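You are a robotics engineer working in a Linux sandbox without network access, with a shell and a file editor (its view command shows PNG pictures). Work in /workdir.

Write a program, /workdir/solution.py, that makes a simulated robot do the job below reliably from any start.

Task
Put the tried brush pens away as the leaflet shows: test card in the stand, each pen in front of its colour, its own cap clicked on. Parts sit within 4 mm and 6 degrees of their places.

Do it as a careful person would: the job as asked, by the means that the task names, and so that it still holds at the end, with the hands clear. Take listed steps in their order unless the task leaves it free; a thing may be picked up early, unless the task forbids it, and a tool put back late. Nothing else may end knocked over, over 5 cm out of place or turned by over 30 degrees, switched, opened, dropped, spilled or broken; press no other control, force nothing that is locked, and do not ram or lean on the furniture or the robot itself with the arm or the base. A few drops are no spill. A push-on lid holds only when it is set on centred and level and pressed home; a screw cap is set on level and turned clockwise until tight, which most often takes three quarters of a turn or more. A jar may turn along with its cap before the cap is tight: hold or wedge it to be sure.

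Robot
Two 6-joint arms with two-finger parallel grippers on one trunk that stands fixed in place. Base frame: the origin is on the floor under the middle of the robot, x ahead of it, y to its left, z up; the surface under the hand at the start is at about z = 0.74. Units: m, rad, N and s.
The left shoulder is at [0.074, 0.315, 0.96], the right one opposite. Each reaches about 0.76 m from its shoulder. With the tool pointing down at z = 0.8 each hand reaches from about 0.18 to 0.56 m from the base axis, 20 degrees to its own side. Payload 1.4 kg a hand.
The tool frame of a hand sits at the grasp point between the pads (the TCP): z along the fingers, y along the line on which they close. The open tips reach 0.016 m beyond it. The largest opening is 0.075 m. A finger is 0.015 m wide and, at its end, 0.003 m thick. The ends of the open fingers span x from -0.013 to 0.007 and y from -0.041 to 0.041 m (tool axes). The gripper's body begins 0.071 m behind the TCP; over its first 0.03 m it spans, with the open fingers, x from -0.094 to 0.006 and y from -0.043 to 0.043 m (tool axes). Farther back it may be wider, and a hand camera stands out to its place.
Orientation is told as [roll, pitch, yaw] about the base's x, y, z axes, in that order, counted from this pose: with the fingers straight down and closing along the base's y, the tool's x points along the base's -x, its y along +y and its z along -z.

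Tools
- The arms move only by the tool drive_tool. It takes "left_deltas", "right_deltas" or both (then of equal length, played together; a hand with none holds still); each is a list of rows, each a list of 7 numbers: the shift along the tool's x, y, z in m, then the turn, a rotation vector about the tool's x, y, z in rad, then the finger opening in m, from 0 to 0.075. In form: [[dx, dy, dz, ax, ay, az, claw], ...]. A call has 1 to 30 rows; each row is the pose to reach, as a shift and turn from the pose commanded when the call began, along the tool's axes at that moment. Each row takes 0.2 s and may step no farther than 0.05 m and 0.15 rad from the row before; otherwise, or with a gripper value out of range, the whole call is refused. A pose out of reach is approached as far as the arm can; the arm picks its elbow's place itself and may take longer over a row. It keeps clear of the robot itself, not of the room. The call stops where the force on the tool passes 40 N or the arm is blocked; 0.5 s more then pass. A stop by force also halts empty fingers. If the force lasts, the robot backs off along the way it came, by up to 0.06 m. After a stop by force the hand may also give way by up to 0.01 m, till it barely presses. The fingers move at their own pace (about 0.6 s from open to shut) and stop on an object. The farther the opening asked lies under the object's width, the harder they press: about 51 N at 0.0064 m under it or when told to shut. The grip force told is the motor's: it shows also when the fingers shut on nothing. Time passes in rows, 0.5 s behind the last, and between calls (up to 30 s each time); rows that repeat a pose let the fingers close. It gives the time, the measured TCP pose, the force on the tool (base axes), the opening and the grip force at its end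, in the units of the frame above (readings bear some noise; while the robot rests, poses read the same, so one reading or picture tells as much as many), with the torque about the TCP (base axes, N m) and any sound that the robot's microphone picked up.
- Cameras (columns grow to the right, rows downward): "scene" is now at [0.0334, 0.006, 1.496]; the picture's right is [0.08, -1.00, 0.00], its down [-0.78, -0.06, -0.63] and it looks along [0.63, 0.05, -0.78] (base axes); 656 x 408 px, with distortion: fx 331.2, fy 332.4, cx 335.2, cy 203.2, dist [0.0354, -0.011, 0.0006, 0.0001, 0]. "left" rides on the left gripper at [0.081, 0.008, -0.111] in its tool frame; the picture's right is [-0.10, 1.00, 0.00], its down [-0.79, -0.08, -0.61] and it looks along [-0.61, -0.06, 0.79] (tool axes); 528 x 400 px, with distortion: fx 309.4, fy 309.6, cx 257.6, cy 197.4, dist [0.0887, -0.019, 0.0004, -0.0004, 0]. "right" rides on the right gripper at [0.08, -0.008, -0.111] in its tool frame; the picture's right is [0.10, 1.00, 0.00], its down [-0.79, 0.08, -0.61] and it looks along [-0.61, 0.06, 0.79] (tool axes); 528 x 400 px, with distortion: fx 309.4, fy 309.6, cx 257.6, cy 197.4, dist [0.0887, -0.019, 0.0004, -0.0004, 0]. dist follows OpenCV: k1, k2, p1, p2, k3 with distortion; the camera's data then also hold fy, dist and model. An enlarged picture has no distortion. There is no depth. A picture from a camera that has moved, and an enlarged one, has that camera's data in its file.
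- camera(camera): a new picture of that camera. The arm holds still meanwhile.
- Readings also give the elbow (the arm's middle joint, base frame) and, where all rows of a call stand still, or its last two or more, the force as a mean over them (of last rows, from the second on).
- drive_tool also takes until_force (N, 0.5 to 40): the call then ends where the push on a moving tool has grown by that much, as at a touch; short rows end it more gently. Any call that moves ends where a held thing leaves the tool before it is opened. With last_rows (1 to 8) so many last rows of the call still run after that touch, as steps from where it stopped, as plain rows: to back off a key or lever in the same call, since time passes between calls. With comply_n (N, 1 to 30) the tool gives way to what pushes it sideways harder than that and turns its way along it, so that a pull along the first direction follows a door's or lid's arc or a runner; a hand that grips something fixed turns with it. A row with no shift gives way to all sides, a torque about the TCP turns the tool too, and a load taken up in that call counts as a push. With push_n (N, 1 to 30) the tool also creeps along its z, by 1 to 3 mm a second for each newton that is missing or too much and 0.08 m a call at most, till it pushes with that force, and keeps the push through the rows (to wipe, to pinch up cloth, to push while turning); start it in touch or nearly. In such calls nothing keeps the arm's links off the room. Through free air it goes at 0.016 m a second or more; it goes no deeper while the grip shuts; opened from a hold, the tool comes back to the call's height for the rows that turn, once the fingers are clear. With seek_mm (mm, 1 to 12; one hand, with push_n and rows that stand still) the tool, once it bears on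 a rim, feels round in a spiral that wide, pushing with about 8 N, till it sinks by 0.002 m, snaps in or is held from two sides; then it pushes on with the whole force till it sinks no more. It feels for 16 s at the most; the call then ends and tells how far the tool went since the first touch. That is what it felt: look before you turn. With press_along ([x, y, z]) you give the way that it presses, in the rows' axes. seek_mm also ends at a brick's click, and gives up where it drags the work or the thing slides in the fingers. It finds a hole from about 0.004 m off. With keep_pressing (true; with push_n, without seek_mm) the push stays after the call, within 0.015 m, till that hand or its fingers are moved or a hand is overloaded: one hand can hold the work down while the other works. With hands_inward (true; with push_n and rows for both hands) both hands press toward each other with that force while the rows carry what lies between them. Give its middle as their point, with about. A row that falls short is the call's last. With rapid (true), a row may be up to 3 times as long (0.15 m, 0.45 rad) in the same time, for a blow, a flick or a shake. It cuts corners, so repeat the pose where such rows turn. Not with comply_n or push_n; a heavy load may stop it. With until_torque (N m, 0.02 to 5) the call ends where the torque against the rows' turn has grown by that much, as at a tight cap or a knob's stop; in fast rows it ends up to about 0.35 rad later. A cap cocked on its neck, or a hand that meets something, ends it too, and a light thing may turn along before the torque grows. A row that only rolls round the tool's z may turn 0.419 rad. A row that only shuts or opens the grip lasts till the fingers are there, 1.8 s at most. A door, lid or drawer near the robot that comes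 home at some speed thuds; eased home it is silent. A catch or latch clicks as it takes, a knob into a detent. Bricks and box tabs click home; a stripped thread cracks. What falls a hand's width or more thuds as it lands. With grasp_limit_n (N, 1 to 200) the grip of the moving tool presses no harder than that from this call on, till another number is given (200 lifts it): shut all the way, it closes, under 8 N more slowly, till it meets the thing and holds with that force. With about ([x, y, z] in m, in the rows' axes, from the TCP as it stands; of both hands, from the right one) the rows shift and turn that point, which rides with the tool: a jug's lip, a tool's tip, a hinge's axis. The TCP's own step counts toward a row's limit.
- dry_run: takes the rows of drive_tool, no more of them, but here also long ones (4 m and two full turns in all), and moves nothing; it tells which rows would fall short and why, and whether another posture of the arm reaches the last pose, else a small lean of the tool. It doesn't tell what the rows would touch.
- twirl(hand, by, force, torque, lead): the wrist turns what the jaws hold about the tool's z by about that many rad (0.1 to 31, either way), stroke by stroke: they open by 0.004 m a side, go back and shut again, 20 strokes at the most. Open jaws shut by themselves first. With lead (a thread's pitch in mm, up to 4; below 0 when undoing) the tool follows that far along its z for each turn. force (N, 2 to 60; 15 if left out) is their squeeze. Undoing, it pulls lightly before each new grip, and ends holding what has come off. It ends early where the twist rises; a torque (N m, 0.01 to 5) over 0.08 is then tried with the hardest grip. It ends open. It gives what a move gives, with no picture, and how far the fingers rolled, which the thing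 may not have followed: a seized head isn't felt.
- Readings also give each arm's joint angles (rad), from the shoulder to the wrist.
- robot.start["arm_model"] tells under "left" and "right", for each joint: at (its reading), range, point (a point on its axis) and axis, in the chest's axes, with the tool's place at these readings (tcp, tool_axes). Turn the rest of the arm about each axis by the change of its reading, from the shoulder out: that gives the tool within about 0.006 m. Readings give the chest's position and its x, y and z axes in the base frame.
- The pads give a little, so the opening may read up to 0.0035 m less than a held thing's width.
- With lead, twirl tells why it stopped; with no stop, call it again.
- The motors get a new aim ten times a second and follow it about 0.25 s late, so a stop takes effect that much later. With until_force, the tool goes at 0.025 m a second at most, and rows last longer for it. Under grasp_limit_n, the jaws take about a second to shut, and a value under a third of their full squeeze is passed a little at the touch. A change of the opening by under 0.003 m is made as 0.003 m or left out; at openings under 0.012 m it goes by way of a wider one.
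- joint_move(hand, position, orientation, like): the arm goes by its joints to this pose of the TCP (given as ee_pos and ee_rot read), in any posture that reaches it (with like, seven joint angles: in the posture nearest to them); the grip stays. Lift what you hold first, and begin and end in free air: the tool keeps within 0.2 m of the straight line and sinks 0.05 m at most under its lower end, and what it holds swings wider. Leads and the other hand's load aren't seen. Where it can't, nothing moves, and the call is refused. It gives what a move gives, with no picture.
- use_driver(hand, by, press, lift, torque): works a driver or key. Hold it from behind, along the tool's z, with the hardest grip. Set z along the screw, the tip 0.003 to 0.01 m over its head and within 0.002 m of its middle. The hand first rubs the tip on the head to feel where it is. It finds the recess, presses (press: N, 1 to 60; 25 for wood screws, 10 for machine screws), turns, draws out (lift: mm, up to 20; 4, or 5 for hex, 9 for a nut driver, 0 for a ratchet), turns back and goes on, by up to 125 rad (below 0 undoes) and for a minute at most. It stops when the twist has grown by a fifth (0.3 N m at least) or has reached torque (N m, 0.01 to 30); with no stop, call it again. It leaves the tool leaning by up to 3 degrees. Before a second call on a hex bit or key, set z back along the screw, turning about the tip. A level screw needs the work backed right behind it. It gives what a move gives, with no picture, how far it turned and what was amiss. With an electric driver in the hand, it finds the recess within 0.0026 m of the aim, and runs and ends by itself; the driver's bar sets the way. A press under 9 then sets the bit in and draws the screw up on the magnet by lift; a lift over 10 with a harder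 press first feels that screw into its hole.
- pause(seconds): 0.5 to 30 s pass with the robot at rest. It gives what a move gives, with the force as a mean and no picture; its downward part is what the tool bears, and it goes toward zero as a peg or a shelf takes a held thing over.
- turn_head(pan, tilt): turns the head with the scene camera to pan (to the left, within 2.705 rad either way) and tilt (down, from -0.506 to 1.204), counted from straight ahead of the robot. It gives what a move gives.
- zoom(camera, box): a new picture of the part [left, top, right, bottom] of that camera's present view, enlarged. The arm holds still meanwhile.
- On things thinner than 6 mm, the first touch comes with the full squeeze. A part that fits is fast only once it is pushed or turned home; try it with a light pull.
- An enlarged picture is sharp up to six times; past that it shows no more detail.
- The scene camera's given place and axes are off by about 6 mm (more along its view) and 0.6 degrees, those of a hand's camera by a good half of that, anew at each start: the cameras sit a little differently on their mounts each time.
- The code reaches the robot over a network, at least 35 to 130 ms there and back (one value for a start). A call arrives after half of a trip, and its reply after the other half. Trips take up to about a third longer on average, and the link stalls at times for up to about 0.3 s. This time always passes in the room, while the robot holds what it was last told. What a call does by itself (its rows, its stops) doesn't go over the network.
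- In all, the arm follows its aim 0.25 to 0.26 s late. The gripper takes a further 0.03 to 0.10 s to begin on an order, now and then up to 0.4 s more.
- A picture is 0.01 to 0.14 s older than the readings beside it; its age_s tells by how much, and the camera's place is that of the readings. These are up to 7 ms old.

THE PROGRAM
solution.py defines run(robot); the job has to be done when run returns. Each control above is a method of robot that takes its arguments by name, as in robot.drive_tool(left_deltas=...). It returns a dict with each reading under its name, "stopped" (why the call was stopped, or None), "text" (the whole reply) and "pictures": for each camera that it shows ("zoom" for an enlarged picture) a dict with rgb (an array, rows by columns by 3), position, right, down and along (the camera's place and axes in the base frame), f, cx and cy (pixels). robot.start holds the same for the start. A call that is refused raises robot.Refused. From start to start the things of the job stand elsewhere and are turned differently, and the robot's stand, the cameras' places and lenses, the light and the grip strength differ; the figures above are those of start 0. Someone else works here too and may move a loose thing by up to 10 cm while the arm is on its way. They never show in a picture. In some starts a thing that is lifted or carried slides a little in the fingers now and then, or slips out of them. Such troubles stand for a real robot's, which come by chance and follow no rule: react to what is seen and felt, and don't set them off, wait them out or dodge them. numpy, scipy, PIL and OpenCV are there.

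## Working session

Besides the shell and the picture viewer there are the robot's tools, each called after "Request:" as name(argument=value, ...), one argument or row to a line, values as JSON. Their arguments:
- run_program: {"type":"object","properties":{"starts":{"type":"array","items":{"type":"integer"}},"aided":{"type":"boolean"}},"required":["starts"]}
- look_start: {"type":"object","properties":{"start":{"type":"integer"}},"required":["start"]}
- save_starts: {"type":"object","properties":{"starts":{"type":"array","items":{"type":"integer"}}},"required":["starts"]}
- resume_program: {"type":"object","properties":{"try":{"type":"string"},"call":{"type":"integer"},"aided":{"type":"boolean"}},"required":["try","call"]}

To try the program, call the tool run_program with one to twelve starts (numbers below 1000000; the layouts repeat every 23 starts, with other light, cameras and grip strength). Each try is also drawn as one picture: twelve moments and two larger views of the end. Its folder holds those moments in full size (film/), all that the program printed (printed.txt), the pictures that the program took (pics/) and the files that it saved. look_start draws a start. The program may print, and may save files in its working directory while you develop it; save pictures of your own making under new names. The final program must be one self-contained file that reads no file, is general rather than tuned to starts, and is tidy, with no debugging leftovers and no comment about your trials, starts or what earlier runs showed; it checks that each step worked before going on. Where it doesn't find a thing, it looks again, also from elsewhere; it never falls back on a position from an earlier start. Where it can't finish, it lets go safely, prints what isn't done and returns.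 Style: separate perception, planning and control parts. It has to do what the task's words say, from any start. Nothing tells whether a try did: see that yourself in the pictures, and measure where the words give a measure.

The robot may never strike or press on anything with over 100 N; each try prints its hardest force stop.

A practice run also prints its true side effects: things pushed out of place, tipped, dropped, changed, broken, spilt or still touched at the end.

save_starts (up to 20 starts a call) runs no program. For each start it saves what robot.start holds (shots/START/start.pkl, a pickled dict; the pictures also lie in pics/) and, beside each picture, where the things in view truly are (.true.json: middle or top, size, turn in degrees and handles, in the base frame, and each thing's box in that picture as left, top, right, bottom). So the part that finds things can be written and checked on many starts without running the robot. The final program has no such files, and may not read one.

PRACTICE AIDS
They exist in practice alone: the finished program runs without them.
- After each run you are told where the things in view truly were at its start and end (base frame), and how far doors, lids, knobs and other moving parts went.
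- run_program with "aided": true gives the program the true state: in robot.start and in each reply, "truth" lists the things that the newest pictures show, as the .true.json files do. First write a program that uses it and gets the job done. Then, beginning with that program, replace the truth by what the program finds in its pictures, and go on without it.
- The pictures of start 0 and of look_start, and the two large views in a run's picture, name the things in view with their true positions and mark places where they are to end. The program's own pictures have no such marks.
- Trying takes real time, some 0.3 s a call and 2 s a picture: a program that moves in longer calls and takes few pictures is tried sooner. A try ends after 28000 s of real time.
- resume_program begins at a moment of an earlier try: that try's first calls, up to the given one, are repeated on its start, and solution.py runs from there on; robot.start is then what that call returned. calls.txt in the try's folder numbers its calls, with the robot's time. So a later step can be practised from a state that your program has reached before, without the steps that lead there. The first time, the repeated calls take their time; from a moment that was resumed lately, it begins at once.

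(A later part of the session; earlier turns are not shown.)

```bash
cd /workdir && cat parts/35_plans.py
```

```text
# ---- grips, and the cheapest way from where a part is to where it belongs
#
# A grip is the pose of a part in the tool frame. Each kind of part has a handling, which
# knows its grips and how to take it, pass it on and mount it.

PAD = np.array([-0.002, 0.0, FINGER_REACH - 0.011])
WRIST = np.array([Arm.FLANGE[2], 0.0, -Arm.FLANGE[0]])
WIDE_OPEN = 0.075
STANDOFF, LIFT = 0.055, 0.045
HAND_OVER_COST, PUT_DOWN_COST = 1.0, 1.5

Pick = collections.namedtuple("Pick", "cost hand grip entry tool exit opening")


def pinched_at(grips):
    """The point of a part that lies between the pads."""
    return place(inverse(grips), PAD)


def shortfall(margin, least, enough):
    """0 for a margin that is enough, rising to 1 at the least, and infinite under that."""
    return np.where(margin < least, np.inf, np.clip((enough - margin) / (enough - least), 0, 1) ** 2)


def work_cost(arm, tools, openings, obstacles, rise, back=0.6 * STANDOFF, squeeze=0.0):
    """How ill each tool pose suits for working, with a way up and a way back from it.

    The openings are those of the open and the shut fingers, which may overlap the obstacles
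    by the squeeze.
    """
    flat = tools.reshape(-1, 4, 4)
    q, room = arm.solve(flat)
    cost = shortfall(room, 0.03, 0.2)
    body = gripper_body(openings[0])

    def room_at(poses):
        return 0.5 * shortfall(arm.solve(poses)[1], 0.0, 0.1)

    def finger_cost(i):
        way = [(openings[0], backed(flat[i], away)) for away in (0.0, 0.012, 0.028)]
        way += [(np.mean(openings), flat[i]), (openings[1], flat[i]), (openings[1], shifted(flat[i], 0.015 * UP))]
        gaps = np.min([fingers(opening).clearance(poses, obstacles, 0.004) for opening, poses in way], axis=0)
        return shortfall(gaps, -squeeze, 0.004) + 1000 * np.maximum(-gaps, 0)

    for test in (lambda i: room_at(backed(flat[i], back)) + room_at(shifted(flat[i], rise * UP)),
                 lambda i: shortfall(body.clearance(flat[i], obstacles, 0.014), 0.003, 0.014),
                 lambda i: shortfall(link_clearance(arm, q[i], obstacles), 0.005, 0.02),
                 finger_cost,
                 lambda i: shortfall(body.clearance(backed(flat[i], STANDOFF), obstacles, 0.01), 0.002, 0.01)):
        live = np.flatnonzero(np.isfinite(cost))
        if len(live):
            cost[live] += test(live)
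    return cost.reshape(tools.shape[:-2])


def meeting_room(arm, tools, back=STANDOFF):
    """The room that an arm's joints have at tool poses and a way back from them."""
    return np.minimum(arm.solve(tools)[1], arm.solve(backed(tools, back))[1])


class Handling:
    """The grips that a kind of part allows; the spins are the turns that leave it the same."""

    def __init__(self, kind, grips, spins):
        self.kind, self.spins = kind, spins
        self.grips = grips[kind.shape.clearance(grips, gripper_body(0.03)) > 0.006]
        self.loose, self.wide = kind.width + 0.010, kind.width + 0.020

    def tools(self, frame, grips):
        """The tool pose for each grip and spin, with the part at a frame."""
        return frame @ self.spins @ inverse(grips)[..., None, :, :]

    def partner_costs(self, grip, others):
        """For each of the other grips and each spin, how ill it goes with a grip."""
        takers = self.tools(grip, others)
        cost = shortfall(-takers[..., 2, 2], -0.6, -0.2)
        for shape, least, enough in ((fingers(self.wide), 0.002, 0.008), (gripper(self.wide), 0.002, 0.012)):
            live = np.isfinite(cost)
            if live.any():
                cost[live] += 0.5 * shortfall(shape.clearance(takers[live], shape, enough), least, enough)
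        return cost

    def passes(self):
        """The cost of a hand-over from each grip to each other."""
        costs = np.full((len(self.grips),) * 2, np.inf)
        pads = pinched_at(self.grips)
        for i, grip in enumerate(self.grips):
            later = np.flatnonzero((np.arange(len(pads)) > i) & (norm(pads - pads[i]) > 0.018))
            costs[i, later] = HAND_OVER_COST + self.partner_costs(grip, self.grips[later]).min(1, initial=np.inf)
        return np.minimum(costs, costs.T)


class CylinderHandling(Handling):
    """Pens and caps are held across their axis; `entry` is how far they go down into place."""

    def __init__(self, kind, stations, entry):
        angles = np.radians(np.arange(-165, 181, 15))
        grips = pose(about(1, angles), PAD)[:, None] @ pose(position=-np.outer(stations, UP))
        super().__init__(kind, grips.reshape(-1, 4, 4), pose(about(2, angles)))
        self.entry = entry

    def squared(self, grip):
        """A grip as it is once the pads have squared the part."""
        pinched = pinched_at(grip) * UP
        turn = turn_between(grip[:3, 2], unit(grip[:3, 2] * [1, 0, 1]))
        return pose(turn @ grip[:3, :3], place(grip, pinched) * [1, 0, 1]) @ pose(position=-pinched)

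    def nearest_tool(self, frame, grip, tool):
        """Of the tool poses that hold the part at a frame with a grip, the one most like a pose."""
        options = frame @ pose(about(2, np.linspace(-math.pi, math.pi, 1440))) @ inverse(grip)
        return options[np.argmax((options[:, :3, :3] * tool[:3, :3]).sum((1, 2)))]

    def meeting_tools(self, giver, grip, middle, random, count=6000):
        """Poses for the giver's tool in a hand-over."""
        tools = pointing(np.zeros(3), giver.side * random.uniform(-2.2, 0.4, count),
                         random.uniform(-0.4, 1.7, count), random.uniform(-2.0, 2.0, count))
        return shifted(tools, middle + random.uniform(-1, 1, (count, 3)) * [0.05, 0.08, 0.05])

    def meeting_costs(self, giver, taker, grips, middle):
        """How hard it is for the arms to meet, for some grips of one and all grips of the other."""
        return np.zeros((len(grips), len(self.grips)))

    def mounts(self, arm, goal, grips, obstacles):
        """For each grip, tool poses with the part in its place and their costs."""
        tools = self.tools(goal, grips)
        cost = work_cost(arm, tools, (self.loose, self.kind.width), obstacles, self.entry + 0.012)
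        if self.kind is CAP:
            lever = norm(place(arm.base, arm.chain(arm.solve(tools)[0])[1][..., 3, :])[..., :2] - goal[:2, 3])
            cost += 0.4 * shortfall(pinched_at(grips)[..., 2:], 0.0, 0.03) + 1.5 * shortfall(-lever, -0.19, -0.11)
        return tools, cost

    def stays(self, arm, frame, grips, obstacles, opening=None, back=0.0, squeeze=0.0):
        """For each grip, tool poses on the part as it rests at a frame and their costs."""
        tools = backed(self.tools(frame, grips), back)
        cost = shortfall(-abs(tools[..., 2, 1]), -0.45, 0.0)
        level = np.isfinite(cost)
        cost[level] += work_cost(arm, tools[level], (opening or self.wide, self.kind.width), obstacles, LIFT,
                                 squeeze=squeeze)
        return tools, cost

    def ways_to_take(self, frame):
        """Ways of taking the part from a frame, plainest first: each an extra cost and a function
        of arm, grips and obstacles that gives costs, the opening, and the tool's poses as it comes
        in, as it shuts and before it lifts."""
        def way(spare, back, arm, grips, obstacles):
            tools, cost = self.stays(arm, levelled(frame), grips, obstacles, self.kind.width + spare, back, 0.003)
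            return cost, self.kind.width + spare, tools, tools, tools

        return [(extra, functools.partial(way, spare, back))
                for spare, back, extra in ((0.018, 0.0, 0.0), (0.018, 0.003, 0.2), (0.011, 0.0, 0.3),
                                           (0.018, 0.005, 0.4), (0.011, 0.005, 0.7), (0.007, 0.005, 1.2))]


def card_in_slot(side, lean, depth, tilt=0.0, inset=0.0, aside=0.0):
    """The card's pose in the stand's frame, told by its lower corner on one side.

    It leans toward the robot, and is tilted so that its other corner is the higher.
    """
    corner = np.array([0.0, side * CARD_LENGTH / 2, 0.0])
    return (pose(about(1, -lean), [SLOT_X + aside, 0, 0])
            @ pose(about(0, -side * tilt), corner - [0, side * inset, depth]) @ pose(position=-corner))


def depth_at(lean):
    """How deep the card can go into the slot when it leans."""
    return min(SLOT_DEPTH - 0.002, 0.0012 / max(abs(lean), 1e-3))


class CardHandling(Handling):
    """The card is held by its faces, near an edge."""

    LEANS = np.radians([0, 3, 6, 9, 12, 15, 18, 21, 24])
    TILT, INSET = math.radians(4), 0.008
    # Depth and offset at the turning points of the corner's search across the slot.
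    SWEEPS = ((0.0005, 0.0035), (0.002, -0.0045), (0.004, 0.004), (0.005, -0.003), (0.007, 0.0))

    def __init__(self):
        spots = [(0.0, 0.112, range(-30, 31, 15)), (0.0, 0.012, range(150, 211, 30))]
        for side in (-1, 1):
            spots += [(side * y, z, -side * np.array(angles)) for y, z, angles in (
                (0.115, 0.115, [*range(-15, 61, 15), *range(65, 96, 5)]), (0.113, 0.085, range(45, 121, 15)),
                (0.113, 0.05, range(60, 121, 30)), (0.113, 0.012, range(105, 166, 30)),
                (0.092, 0.115, range(70, 91, 5)), (0.07, 0.112, range(-30, 46, 15)))]
        tools = []
        for y, z, angles in spots:
            for angle, flip in itertools.product(np.radians(list(angles)), (-1, 1)):
                along, closing = np.array([0, math.sin(angle), -math.cos(angle)]), np.array([flip, 0, 0])
                tools.append(pose(axes(np.cross(closing, along), closing, along), [0, y, z]) @ pose(position=-PAD))
        super().__init__(CARD, inverse(np.array(tools)), np.eye(4)[None])

    def squared(self, grip):
        pinched = pinched_at(grip) * [0, 1, 1]
        turn = turn_between(grip[:3, 0], np.array([0, np.sign(grip[1, 0]), 0]))
        return pose(turn @ grip[:3, :3], place(grip, pinched) * [1, 0, 1]) @ pose(position=-pinched)

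    def nearest_tool(self, frame, grip, tool):
        return frame @ inverse(grip)

    @staticmethod
    def meeting_frames(count=10000):
        """Poses of the card between the arms in which the head sees its face."""
        random = np.random.default_rng(0)
        facing = pose(about(1, 0.7) @ rotation(random.uniform(-1, 1, (count, 3)) * [0, 0.9, 0.9])
                      @ about(0, random.uniform(-math.pi, math.pi, count)),
                      random.uniform([0.42, -0.12, 0.98], [0.58, 0.12, 1.12], (count, 3)))
        return facing @ pose(position=-CARD.middle)

    def meeting_tools(self, giver, grip, middle, random):
        return self.meeting_frames() @ inverse(grip)

    def meeting_costs(self, giver, taker, grips, middle):
        frames = self.meeting_frames()

        def inward(arm, grip):
            """How far the wrist is toward the other arm's side; 1 where it is out of reach."""
            tools = frames @ inverse(grip)
            q, spare = arm.inverse_kinematics(inverse(arm.base) @ tools)
            wrists = place(tools, WRIST)
            easy = ((spare > 0.025) & (np.minimum(q - Arm.LOW, Arm.HIGH - q).min(1) > 0.2)
                    & (wrists[:, [0, 2]] > [0.29, 0.88]).all(1))
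            return np.where(easy, -arm.side * wrists[:, 1], 1.0)

        takers = np.array([inward(taker, grip) for grip in self.grips])
        return shortfall(np.array([(inward(giver, grip) + takers < -0.12).sum(1) for grip in grips]), 5, 40)

    def mounts(self, arm, goal, grips, obstacles):
        stand = goal @ inverse(card_in_slot(1, 0.0, SLOT_DEPTH))
        frames = np.array([card_in_slot(1, lean, depth_at(lean)) for lean in self.LEANS])
        tools = stand @ frames @ inverse(grips)[..., None, :, :]
        cost = work_cost(arm, tools, (self.loose, CARD.width), obstacles, 0.03, 0.0) + (self.LEANS / 0.18) ** 2
        spot = pinched_at(grips)[..., None, :]
        for side in (-1, 1):
            frames = np.array([card_in_slot(side, lean, -0.012, self.TILT, self.INSET) for lean in self.LEANS])
            room = arm.solve(stand @ frames @ inverse(grips)[..., None, :, :])[1]
            cost += np.where(side * spot[..., 1] >= 0, shortfall(room, 0.03, 0.2), 0.0)
        return tools, cost + 0.6 * shortfall(abs(spot[..., 1]), 0.0, 0.11)

    def follow_through(self, arm, upright, grip, lean):
        """The tool pose at which the nearer of the open fingers has raised a leaning card upright."""
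        aligned = upright @ inverse(grip)
        near = -np.sign(dot(aligned[:3, 1], upright[:3, 0]))
        touch = place(aligned, [PAD[0], near * CARD.width / 2, FINGER_REACH])
        yaws, leans = (v.ravel() for v in np.meshgrid(np.radians(np.arange(-30, 31, 2)), np.linspace(0, lean, 3)))
        turns = upright[:3, :3] @ about(2, yaws) @ about(1, -leans) @ upright[:3, :3].T
        tools = pose(turns @ aligned[:3, :3], touch) @ pose(position=[-PAD[0], -near * self.wide / 2, -FINGER_REACH])
        room = arm.solve(tools)[1]
        return tools[np.argmin(abs(yaws) + 0.5 * leans + 5 * np.maximum(0.12 - room, 0))]

    def ways_to_take(self, frame):
        """Where the card is too far, the shutting fingers swing its near end round, rest and all.

        After a wide swing they haul the rest a little nearer, which lets them turn it part way back.
        """
        def way(swing, arm, grips, obstacles):
            excess = np.clip(abs(swing) - 0.4, 0.0, 0.12)
            hauled = shifted(frame, -0.28 * excess * frame[:3, 0]) @ pose(about(2, swing - np.sign(swing) * excess))
            tools, exits = self.tools(frame @ pose(about(2, swing)), grips), self.tools(hauled, grips)
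            opening = WIDE_OPEN if swing else 0.035
            cost = np.maximum(work_cost(arm, tools, (opening, CARD.width), obstacles, 0.0, 0.0),
                              work_cost(arm, exits, (CARD.width, CARD.width), obstacles, 0.03, 0.0))
            spots = pinched_at(grips)
            off = place(inverse(tools[:, 0]) @ frame, spots[:, None])[:, :, 1]
            sweep = about(0, (np.clip(off, -0.022, 0.022) - off) / Arm.FLANGE[0])
            entries = tools @ pose(sweep, WRIST) @ pose(position=-WRIST)
            cost += shortfall(meeting_room(arm, entries, 0.6 * STANDOFF), 0.01, 0.05)
            return cost + np.where(swing and abs(spots[:, 1:2]) < 0.1, np.inf, 0.0), opening, entries, tools, exits

        swings = np.outer([6, 11, 15, 19, 22, 25, 27, 29, 31, 33], [-1, 1]).ravel() if in_rest(frame) else []
        return [((swing / 0.27) ** 2 + 0.2 * (swing != 0), functools.partial(way, swing))
                for swing in np.radians([0, *swings])]


HANDLINGS = {PEN: CylinderHandling(PEN, (0.012, 0.03, 0.045, 0.064, 0.082), HOLE_DEPTH),
             CAP: CylinderHandling(CAP, (0.004, 0.01, 0.016, 0.0225, 0.029, 0.035, 0.041), PEN.length - PEN.body),
             CARD: CardHandling()}


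def levelled(frame):
    """A lying cylinder's frame, spun so that its y axis is level."""
    z = frame[:3, 2]
    if abs(z[2]) > 0.9:
        return frame
    x = unit(across(UP, z))
    return pose(axes(x, np.cross(z, x), z), frame[:3, 3])


def free_spots(kind, stand, things):
    """Poses in which a pen or cap may be put down on the table, between the arms."""
    if kind is CARD:
        return []
    places = np.array([[max(stand[0, 3] - ahead, 0.3), y, TABLE_Z] for ahead in (0.26, 0.2, 0.14)
                       for y in np.arange(-0.18, 0.19, 0.045)])
    cramped = shortfall(things.distance(places + 0.003 * UP) - kind.length / 2, 0.015, 0.06)
    best = places[np.argmin(cramped + 3 * norm(places[:, :2] - [0.33, 0.0]))]
    spots = [levelled(upright_on(axis, best + kind.radius * UP - axis * kind.length / 2))
             for axis in about(2, np.arange(8) * math.pi / 4)[:, 0]]
    return spots + [pose(position=best)] * (kind is CAP)


class Plan:
    """What it costs to bring a part to its goal from each grip of each hand.

    The hands meet about the middle; the spots are poses in which the part may be put down,
    to be taken anew.
    """

    def __init__(self, arms, kind, goal, obstacles, middle, spots):
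        self.arms, self.goal, self.obstacles, self.middle, self.spots = arms, goal, obstacles, middle, spots
        self.handling = handling = HANDLINGS[kind]
        grips = handling.grips
        self.values = {name: handling.mounts(arms[name], goal, grips, obstacles)[1].min(1) for name in HANDS}
        stays = {name: np.reshape([handling.stays(arms[name], spot, grips, obstacles)[1].min(1) for spot in spots],
                                  (len(spots), len(grips))) for name in HANDS}
        passes = handling.passes + handling.meeting_costs(arms["left"], arms["right"], grips, middle)
        passes = {"left": passes, "right": passes.T}
        for _ in range(4):
            self.spot_values = PUT_DOWN_COST + np.min(
                [(stays[name] + self.values[name]).min(1) for name in HANDS], axis=0)
            self.values = {name: np.min([self.values[name], (passes[name] + self.values[other]).min(1),
                                         (stays[name].T + self.spot_values).min(1, initial=np.inf)], axis=0)
                           for name, other in (HANDS, HANDS[::-1])}

    def best_pick(self, frame, joints, failed):
        """How to take the part from a frame, unlike the tool poses that have failed; or None."""
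        best = Pick(np.inf, *[None] * 6)
        for (extra, way), name in itertools.product(self.handling.ways_to_take(frame), HANDS):
            useful = np.flatnonzero(self.values[name] + extra < best.cost)
            if len(useful):
                arm, grips = self.arms[name], self.handling.grips[useful]
                cost, opening, entries, tools, exits = way(arm, grips, self.obstacles)
                cost += (extra + self.values[name][useful, None]
                         + 0.5 * joint_distance(arm.solve(tools)[0], joints[name]))
                for tool in failed:
                    cost += 3 * shortfall(travel_between(tool, tools), 0.0, 0.05)
                i = np.unravel_index(cost.argmin(), cost.shape)
                if cost[i] < best.cost:
                    best = Pick(cost[i], name, grips[i[0]], entries[i], tools[i], exits[i], opening)
        return best if best.hand else None

    def way_down(self, name, grip):
        """The best tool pose for putting the part down from a grip."""
        ways = [self.handling.stays(self.arms[name], spot, grip, self.obstacles) for spot in self.spots]
        tools, cost = min(ways, key=lambda way: way[1].min(), default=(None, np.array([np.inf])))
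        if not np.isfinite(cost.min()):
            raise Setback("nowhere to put it down")
        return tools[cost.argmin()]

    def next_steps(self, name, grip):
        """What a hand with a grip may do next, cheapest first: cost, step and its pose.

        The pose is the tool's for "mount" and "put down", and the other hand's grip
        for "hand over".
        """
        handling, arm, other = self.handling, self.arms[name], HANDS[name == "left"]
        tools, cost = handling.mounts(arm, self.goal, grip, self.obstacles)
        steps = [(cost.min(), "mount", tools[cost.argmin()])]
        for spot, value in zip(self.spots, self.spot_values):
            tools, cost = handling.stays(arm, spot, grip, self.obstacles)
            steps.append((cost.min() + value, "put down", tools[cost.argmin()]))
        costs = (HAND_OVER_COST + self.values[other]
                 + handling.meeting_costs(arm, self.arms[other], grip[None], self.middle)[0])
        useful = np.flatnonzero(costs < steps[0][0])
        costs = costs[useful] + handling.partner_costs(grip, handling.grips[useful]).min(1, initial=np.inf)
        steps += [(cost, "hand over", handling.grips[i]) for i, cost in zip(useful, costs)]
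        return sorted((step for step in steps if np.isfinite(step[0])), key=lambda step: step[0])


def find_meeting(giver, taker, handling, grip, new_grip, middle, obstacles, random):
    """Joints for both arms at which a part may pass from a grip to a new one; or None."""
    fits = handling.partner_costs(grip, new_grip[None])[0]
    spins = np.flatnonzero(fits < fits.min() + 0.3)
    if not len(spins):
        return None
    first = handling.meeting_tools(giver, grip, middle, random)
    spins = random.choice(spins, len(first))
    second = first @ handling.tools(grip, new_grip)[spins]
    cost = (fits[spins] + norm((first + second)[:, :3, 3] / 2 - middle)
            + shortfall(meeting_room(giver, first), 0.1, 0.45) + shortfall(meeting_room(taker, second), 0.1, 0.45))
    shape, best = gripper(handling.wide), (np.inf, None)
    for i in np.argsort(cost)[:min(60, np.isfinite(cost).sum())]:
        joints = giver.solve(first[i])[0], taker.solve(second[i])[0]
        total = cost[i] + shortfall(handling.kind.shape.clearance(first[i] @ grip, obstacles), 0.015, 0.03)
        for arm, q, partner, partner_q in ((giver, joints[0], taker, joints[1]), (taker, joints[1], giver, joints[0])):
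            way = arm.solve(backed(arm.tool(q), np.array([[0.0], [0.015], [0.03], [STANDOFF]])))[0]
            opposite = arm_shape(partner, partner_q, handling.wide)
            total += (shortfall(clearance(arm, way, shape, obstacles).min(), 0.015, 0.03)
                      + shortfall(link_clearance(arm, way, opposite).min(), 0.02, 0.06)
                      + shortfall(shape.clearance(arm.tool(way[1:]), opposite).min(), 0.002, 0.008))
        if total < best[0]:
            best = (total, joints)
    return best[1]
```

```bash
cd /workdir && cat parts/40_control.py parts/50_setup.py
```

```text
# =============================================================================
# Control
# =============================================================================

ROW_TIME, ROW_SHIFT, ROW_TURN, CALL_ROWS = 0.2, 0.046, 0.14, 30
WRIST_LEAD = np.array([0.0, 0.0, 0.0, 0.15, 0.15, 0.15])


def timed_rows(arm, waypoints, speed):
    """Joints every ROW_TIME along some waypoints, easing in and out; the slower wrist leads."""
    waypoints = np.asarray(waypoints)
    dense = np.vstack([np.linspace(a, b, 8, endpoint=False) for a, b in zip(waypoints, waypoints[1:])]
                      + [waypoints[-1]])
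    tools = arm.read_pose(dense)
    steps = gap(tools[:-1], tools[1:])
    way = np.r_[0, np.cumsum(np.maximum(norm(steps[:, :3]), norm(steps[:, 3:]) / 3) + 1e-9)]
    ramp = min(0.7, max(0.2, way[-1] / speed))
    duration = max(way[-1] / speed + ramp, 2 * ramp)
    clock = np.linspace(0, duration, 100)
    done = np.cumsum(np.minimum(np.minimum(clock, duration - clock) / ramp, 1.0))
    times = np.arange(1, math.ceil(duration / ROW_TIME) + 1) * ROW_TIME
    return np.stack([np.interp(np.interp(times + lead, clock, done / done[-1] * way[-1]), way, dense[:, i])
                     for i, lead in enumerate(WRIST_LEAD)], 1)


class Hand:
    """One arm with its gripper: what it reads, what it was told and where it should be."""

    def __init__(self, rig, name):
        self.rig, self.name, self.arm = rig, name, Arm(name)
        self.read(rig.robot.start)
        self.command, self.goal = self.joints, self.joints
        self.command_known = False
        self.opening = WIDE_OPEN
        self.heading = np.zeros(6)
        self.lags = [[band] * 3 for band in (0.002, 0.005, 0.003, 0.010, 0.009, 0.008)]
        self.load, self.grip = None, None

    def read(self, reply):
        self.joints = self.arm.joints_in(reply)
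        self.width = reply[self.name + "_width"]
        self.force = np.array(reply[self.name + "_ft_force"])

    @property
    def tool(self):
        return self.arm.tool(self.joints)

    @property
    def dead_band(self):
        """How far each joint stops short of its command, as lately seen."""
        return np.array([np.median(lags[-15:]) for lags in self.lags])

    def send(self, rows, **options):
        """Command rows of joints; tells why the robot stopped, or None."""
        steps = gap(*(self.arm.read_pose(q) for q in (np.vstack([self.command, rows[:-1]]), rows)))
        counts = np.ceil(np.maximum(norm(steps[:, :3]) / ROW_SHIFT, norm(steps[:, 3:]) / ROW_TURN) + 1e-9)
        rows = np.vstack([np.linspace(a, b, int(count) + 1)[1:]
                          for a, b, count in zip([self.command, *rows], rows, counts)])
        first = 0
        for _ in rows:
            some = rows[first:first + CALL_ROWS]
            if not len(some):
                break
            deltas = gap(np.eye(4), inverse(self.arm.read_pose(self.command)) @ self.arm.read_pose(some))
            deltas = deltas[np.maximum.accumulate(norm(deltas[:, 3:])) < 2.6]
            table = [[*map(float, delta), float(self.opening)] for delta in deltas]
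            reply = self.rig.call("drive_tool", **{self.name + "_deltas": table}, **options)
            first += len(deltas)
            self.command = rows[first - 1]
            if reply["stopped"] or "fell short" in reply["text"]:
                self.command, self.goal, self.command_known = self.joints, self.joints, False
                self.heading = np.zeros(6)
                return reply["stopped"]
        return None

    def anchor(self):
        """Make the command known again, by a joint move on the spot."""
        tool = self.arm.read_pose(self.goal)
        self.rig.call("joint_move", hand=self.name, position=tool[:3, 3].tolist(),
                      orientation=Rotation.from_matrix(tool[:3, :3] @ TOOL_DOWN).as_euler("xyz").tolist(),
                      like=self.arm.joint_list(self.goal))
        self.command, self.command_known = self.goal, True

    def follow(self, legs, speed, rest=4, **options):
        """Go along legs of joint waypoints, leading each joint by its dead band."""
        wanted = np.vstack([timed_rows(self.arm, leg, speed) for leg in legs])
        rows, band, last = [], self.dead_band, self.goal.copy()
        far = abs(wanted[-1] - legs[-1][0]) > 0.05
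        for q in wanted:
            moving = abs(q - last) > 0.0007
            self.heading = np.where(moving, np.sign(q - last), self.heading)
            last = np.where(moving, q, last)
            rows.append(q + self.heading * band)
        self.goal = wanted[-1]
        stopped = self.send(np.array(rows + rows[-1:] * rest), **options)
        if stopped is None and rest >= 4:
            for i in np.flatnonzero(far):
                self.lags[i].append(np.clip((self.command - self.joints)[i] * self.heading[i], 0, 0.02))
        return stopped

    def line(self, q, tool):
        """Joint waypoints of the straight way from some joints to a tool pose."""
        start = self.arm.tool(q)
        shares = np.linspace(0, 1, 3 + int(travel_between(start, tool) / 0.01))
        waypoints, room = self.arm.solve(between(start, tool, shares))
        if room[1:].min() < min(room[0], 0.0) - 0.02:
            raise Setback("out of the %s hand's reach" % self.name)
        return np.vstack([q, waypoints[1:]])

    def glide(self, tools, speed=0.06, rest=4):
        """Go straight from where the tool should be to a pose, or to several in turn."""
        legs = []
        for tool in np.reshape(tools, (-1, 4, 4)):
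            legs.append(self.line(legs[-1][-1] if legs else self.goal, tool))
        return self.follow(legs, speed, rest)

    def miss(self, point=(0.0, 0.0, 0.0)):
        """The shift of a point of the tool that is left to the goal."""
        return self.arm.jacobian(self.joints, point)[:3] @ (self.goal - self.joints)

    def settle(self, point=(0.0, 0.0, 0.0), tolerance=0.0015):
        """Shake off the joints' friction with a fading tremor, if a point is not at its goal."""
        if norm(self.miss(point)) > tolerance:
            fading = np.r_[np.linspace(1, 0.15, 6) * (-1) ** np.arange(6), 0, 0]
            self.heading = np.zeros(6)
            self.send(self.goal + np.outer(fading, 1.5 * self.dead_band))

    def push(self, point, force, rows=3):
        """Raise the push of a point of the tool, which is at its goal, to a force."""
        command = self.goal + self.arm.strain(self.goal, point, force)
        self.heading = np.zeros(6)
        return self.send(np.vstack([np.linspace(self.command, command, rows + 1)[1:], command]))

    def set_opening(self, opening, **options):
        self.opening = opening
        return self.send(np.array([self.command] * 2), **options)

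    def holds(self, kind):
        return self.opening == 0 and max(kind.width - 0.005, 0.0008) < self.width < kind.width + 0.003


class Rig:
    """The robot's two hands and three cameras."""

    def __init__(self, robot):
        self.robot = robot
        self.hands = {name: Hand(self, name) for name in HANDS}
        self.lenses = robot.start["pictures"]
        self.whites = {name: white_of([picture]) for name, picture in self.lenses.items()}
        self.head = picture_pose(self.lenses["scene"])
        self.head_error = np.eye(4)
        self.reply = robot.start
        self.sounds = []

    def call(self, control, **arguments):
        try:
            self.reply = getattr(self.robot, control)(**arguments)
        except self.robot.Refused as refusal:
            raise Setback("%s was refused: %s" % (control, refusal))
        if self.reply.get("heard"):
            self.sounds.append(str(self.reply["heard"]))
        for hand in self.hands.values():
            if hand.name + "_joint angles" in self.reply:
                hand.read(self.reply)
        return self.reply

    def other(self, hand):
        return self.hands["left" if hand.name == "right" else "right"]

    def camera_pose(self, camera):
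        if camera == "scene":
            return self.head @ self.head_error
        return self.hands[camera].arm.camera(self.hands[camera].joints)

    def look(self, camera, points, margin=0.01, screen=Shape()):
        """A view of some points with a margin round them, as large as the camera gives it."""
        lens = self.lenses[camera]
        size = np.array(lens["rgb"].shape[1::-1])
        local = place(inverse(self.camera_pose(camera)), points)
        pixels = project_with_lens(lens, local)
        spare = margin * lens["f"] / max(local[:, 2].min(), 0.05)
        low, high = np.clip(pixels.min(0) - spare, 0, size), np.clip(pixels.max(0) + spare, 0, size)
        half = np.maximum((high - low) / 2, size / 12)
        middle = np.clip((low + high) / 2, half, size - half)
        box = [int(round(v)) for v in (*(middle - half), *(middle + half))]
        picture = self.call("zoom", camera=camera, box=box)["pictures"]["zoom"]
        for hand in self.hands.values():
            shape = gripper(hand.width).at(hand.tool)
            screen += shape if hand.name == camera else arm_shape(hand.arm, hand.joints, hand.width)
        return View(picture, self.camera_pose(camera), self.whites[camera], screen, camera)


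# =============================================================================
# The job
# =============================================================================

STAND_CORNERS = box_corners([STAND_FRONT, -STAND_LENGTH / 2, 0], [STAND_BACK, STAND_LENGTH / 2, 0])[::2]
STAND = block([STAND_FRONT, -STAND_LENGTH / 2, TABLE_Z - STAND_Z], [STAND_BACK, STAND_LENGTH / 2, 0], 0.01)
TILES = [box_corners([x - 0.19, y - 0.26, TABLE_Z], [x + 0.19, y + 0.26, 0.8])
         for x, y in ((0.52, 0.38), (0.44, -0.17), (0.72, -0.3), (0.38, 0.15), (0.45, -0.48), (0.75, 0.45))]


class Part:
    """A pen, a cap or the card: where it rests (None if held or lost) and its seat in the stand."""

    def __init__(self, kind, colour):
        self.kind, self.colour = kind, colour
        self.name = "card" if kind is CARD else "%s %s" % (colour, kind.name)
        self.frame, self.seat = None, None
        self.placed = False
        self.failed_picks, self.trouble = [], "not begun"

    @property
    def corners(self):
        return place(self.frame, self.kind.corners)


class Workplace:
    """The robot at its table: what stands where, and moving about between it."""

    def __init__(self, robot):
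        self.rig = Rig(robot)
        self.random = np.random.default_rng(1)
        self.stand = None
        self.card = Part(CARD, "any")
        self.pens, self.caps = ([Part(kind, colour) for colour in COLOURS] for kind in (PEN, CAP))
        self.parts = [self.card, *self.pens, *self.caps]
        self.furniture = {"unknown": Shape(hull(box_corners([0.25, -0.7, TABLE_Z], [1.0, 0.7, 0.87])))}
        self.boards = {}

    def things(self, without=None):
        """The shape of all that is on the table."""
        resting = [part.kind.shape.at(part.frame) for part in self.parts
                   if part.frame is not None and part is not without]
        return sum([*self.furniture.values(), *resting], Shape())

    def things_in_stand(self):
        return sum([part.kind.shape.at(part.frame) for part in self.parts if part.placed], Shape())

    def loads(self):
        return sum([hand.load.kind.shape.at(hand.tool @ hand.grip) for hand in self.rig.hands.values() if hand.load],
                   Shape())

    def obstacles(self, hand):
        other = self.rig.other(hand)
        shape = ROOM + self.things() + arm_shape(other.arm, other.joints, other.width)
        return shape + other.load.kind.shape.at(other.tool @ other.grip) if other.load else shape

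    def carried(self, hand):
        shape = gripper(max(hand.width, hand.opening))
        return shape + hand.load.kind.shape.at(hand.grip) if hand.load else shape

    # ---- moving about

    def travel(self, hand, goal, rest=4, opening=None):
        """Take a hand through free air to some joints; an empty other hand makes way."""
        other = self.rig.other(hand)
        if not hand.command_known:
            hand.anchor()
        if not other.load and clearance(hand.arm, goal, self.carried(hand),
                                        arm_shape(other.arm, other.joints, other.width)) < 0.025:
            self.park(other)
        if opening is not None:
            hand.opening = opening
        route = find_path(hand.arm, hand.goal, goal, self.carried(hand), self.obstacles(hand), self.random)
        stopped = hand.follow(list(zip(route, route[1:])), 0.2, rest)
        if stopped:
            raise Setback("the %s hand was stopped on its way: %s" % (hand.name, stopped))

    def park(self, hand):
        side = hand.arm.side
        goal = hand.arm.solve(pointing([0.2, 0.52 * side, 1.0], 0.9 * side, math.pi / 2))[0]
        if joint_distance(goal, hand.goal) > 0.02:
            self.travel(hand, goal, rest=0)

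    def park_hands(self):
        for hand in self.rig.hands.values():
            self.park(hand)

    # ---- getting to know the place

    def find_stand(self):
        rig = self.rig
        stand = locate_stand(rig.look("scene", box_corners([0.42, -0.3, STAND_Z], [0.78, 0.4, STAND_Z])))
        if stand is None:
            raise Setback("the stand is not in sight")
        view = rig.look("scene", place(stand, STAND_CORNERS), 0.02)
        register_on_stand(view, stand, 0.01, 0.01, (0.004, 0.003, 0.002))
        rig.head_error = inverse(rig.head) @ view.frame
        self.stand = stand
        view = rig.look("scene", place(stand, box_corners([0.08, -0.26, -0.04], [0.3, 0.4, 0.16])), 0.0)
        self.furniture.update(stand=STAND.at(stand), leaflet=LEAFLET.at(find_leaflet(view, stand)[0]))

    def calibrate_hand(self, hand):
        """Learn how an arm truly stands from its camera's sightings of the stand."""
        rig, arm = self.rig, hand.arm
        corners = place(self.stand, STAND_CORNERS)
        outline = place(self.stand, np.vstack([HOLES, HOLES[1:5] + [SLOT_X, 0, 0]]))
        sightings = []
        for _ in range(16):
            options = viewpoints(arm, rig.lenses[hand.name], outline, self.carried(hand), self.obstacles(hand),
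                                 self.random, (0.2, 0.4), 0.025 if len(sightings) > 1 else 0.045, 30000)
            if not len(options):
                continue
            self.travel(hand, options[most_telling(arm, [s[0] for s in sightings], options, self.stand)], rest=6)
            view = rig.look(hand.name, corners, 0.015 if len(sightings) > 1 else 0.05)
            sighting = sight_stand(view, self.stand)
            if sighting is not None:
                sightings.append((hand.joints, *sighting))
                calibrate(arm, sightings)
                if len(sightings) >= 7:
                    return
        raise Setback("the %s camera does not find the stand" % hand.name)

    def find_card(self):
        """Find the card in its rest, and from its colours where each part belongs."""
        for tile in TILES[2], TILES[1], TILES[4], TILES[5], TILES[0]:
            view = self.rig.look("scene", tile, 0.08)
            frame, score = find_card(view, tile.min(0)[:2], tile.max(0)[:2])
            if score < 0.7:
                continue
            view = self.rig.look("scene", place(frame, CARD.corners), 0.05)
            frame, score = find_card(view, frame[:2, 3] - 0.05, frame[:2, 3] + 0.05)
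            frame, fit = measure([view], CARD, "any", card_guess(frame))
            colours = CARD.colours(frame, view)
            if colours and fit.support > 0.6:
                self.card.frame = frame
                self.card.seat = card_in_slot(1, 0.0, SLOT_DEPTH)
                self.furniture["card rest"] = CARD_REST.at(frame)
                for pen, cap in zip(self.pens, self.caps):
                    pen.seat = pose(position=HOLES[colours.index(pen.colour)] - HOLE_DEPTH * UP)
                    cap.seat = shifted(pen.seat, PEN.body * UP)
                return
        raise Setback("the card is not in sight")

    def decoys(self, part):
        """The shape of what else shows a part's colour."""
        others = [other.kind.shape.at(other.frame) for other in self.parts if other is not part
                  and other.frame is not None and other.colour in (part.colour, "any")]
        return sum(others, self.furniture["leaflet"])

    def spot(self, parts):
        """Rough frames for lost pens and caps, from the head camera; those found only."""
        found = {}
        for tile in TILES:
            wanted = [part for part in parts if found.get(part, (0.0,))[0] < 0.65]
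            if not wanted:
                break
            view = self.rig.look("scene", tile, 0.03)
            for part in wanted:
                for score, frames in find_cylinders(view, part.kind, part.colour, self.decoys(part))[:1]:
                    whole = view.shows(place(frames[0], 1.1 * part.kind.corners)).all()
                    if score * (1.0 if whole else 0.7) > found.get(part, (0.3,))[0]:
                        found[part] = (score * (1.0 if whole else 0.7), frames)
        return {part: frames for part, (_, frames) in found.items()}

    def second_view(self, points, margin):
        """A view of some points from a hand that looks across the head's line of sight; or None."""
        middle, options = points.mean(0), []
        for hand in self.rig.hands.values():
            if hand.load is None:
                q = viewpoints(hand.arm, self.rig.lenses[hand.name], points, self.carried(hand),
                               self.obstacles(hand), self.random, (0.17, 0.4), 0.03, 6000)
                sights = hand.arm.camera(q)[:, :3, 3] - middle
                apart = norm(np.cross(unit(sights), unit(self.rig.head[:3, 3] - middle)))
                merit = np.minimum(apart, 0.65) - norm(sights) + 0.5 * unit(sights)[:, 2]
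                options += zip(merit - 0.2 * joint_distance(q, hand.joints), [hand] * len(q), q)
        if not options:
            return None
        _, hand, q = max(options, key=lambda option: option[0])
        self.travel(hand, q)
        return self.rig.look(hand.name, points, margin)

    def seek(self, parts):
        """Find lost pens and caps, each from the head and from a hand."""
        self.park_hands()
        rough, groups = {}, []
        for kind in PEN, CAP:
            rough.update(self.spot([part for part in parts if part.kind is kind]))
            for part, frames in rough.items():
                part.frame = frames[0]
        for part in rough:
            group = next((group for group in groups
                          if norm(group[0].corners.mean(0) - part.corners.mean(0)) < 0.14), None)
            groups.append([part]) if group is None else group.append(part)
        clouds = [np.vstack([part.corners for part in group]) for group in groups]
        overviews = [self.rig.look("scene", points, 0.03) for points in clouds]
        self.find_boards()
        for group, points, overview in zip(groups, clouds, overviews):
            views = [view for view in (overview, self.second_view(points, 0.02)) if view]
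            for part in group:
                frame, quality = pin_down(views, part.kind, part.colour, rough[part], self.random)
                part.frame = frame if quality > 0.9 else None
                note('seek', part.name, '%.2f' % quality, off(self, part, frame) if frame is not None else '')  #D

    def find_boards(self):
        """Find the pen rest and the peg board, at first under their parts."""
        for name, board, parts in (("pen rest", PEN_REST, self.pens), ("peg board", PEG_BOARD, self.caps)):
            middles = [part.corners.mean(0) for part in parts if part.frame is not None and not part.placed]
            near = self.boards.get(name, np.median(middles, axis=0) if middles else None)
            if near is not None:
                view = self.rig.look("scene", box_corners(near - [0.12, 0.2, 0], near + [0.12, 0.2, 0]), 0.02)
                frame, score = board.find(view, near, 0.12)
                if score > 0.4:
                    self.boards[name], self.furniture[name] = frame[:3, 3] + TABLE_Z * UP, board.shape.at(frame)

    def check_stand(self):
        """Follow the stand, and what is in it, if it has slid."""
        view = self.rig.look("scene", place(self.stand, STAND_CORNERS), 0.02, self.things_in_stand() + self.loads())
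        moved = follow_stand(view, self.stand)
        note('stand', mm(gap(self.stand, moved)[[0, 1, 5]]))  #D
        self.stand, self.furniture["stand"] = moved, STAND.at(moved)
        for part in self.parts:
            if part.placed:
                part.frame = self.stand @ part.seat

    def survey(self):
        """See from the head that the loose parts still are where they were; seek the others."""
        held = [hand.load for hand in self.rig.hands.values()]
        self.park_hands()
        self.check_stand()
        for parts in self.pens, self.caps:
            resting = [part for part in parts if part.frame is not None and not part.placed]
            if resting:
                view = self.rig.look("scene", np.vstack([part.corners for part in resting]), 0.02)
                for part in resting:
                    if (view.shows(part.corners).all()
                            and likeness([view], part.kind, part.colour, part.frame[None])[0] < 0.3):
                        part.frame = None
        if self.card.frame is None and self.card not in held:
            self.find_card()
        lost = [part for part in self.pens + self.caps if part.frame is None and part not in held]
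        if lost:
            self.seek(lost)

    def get_to_know(self):
        self.park_hands()
        self.find_stand()
        self.find_card()
        for hand in self.rig.hands.values():
            self.calibrate_hand(hand)
            self.park(hand)
        self.seek(self.pens + self.caps)
        del self.furniture["unknown"]
```

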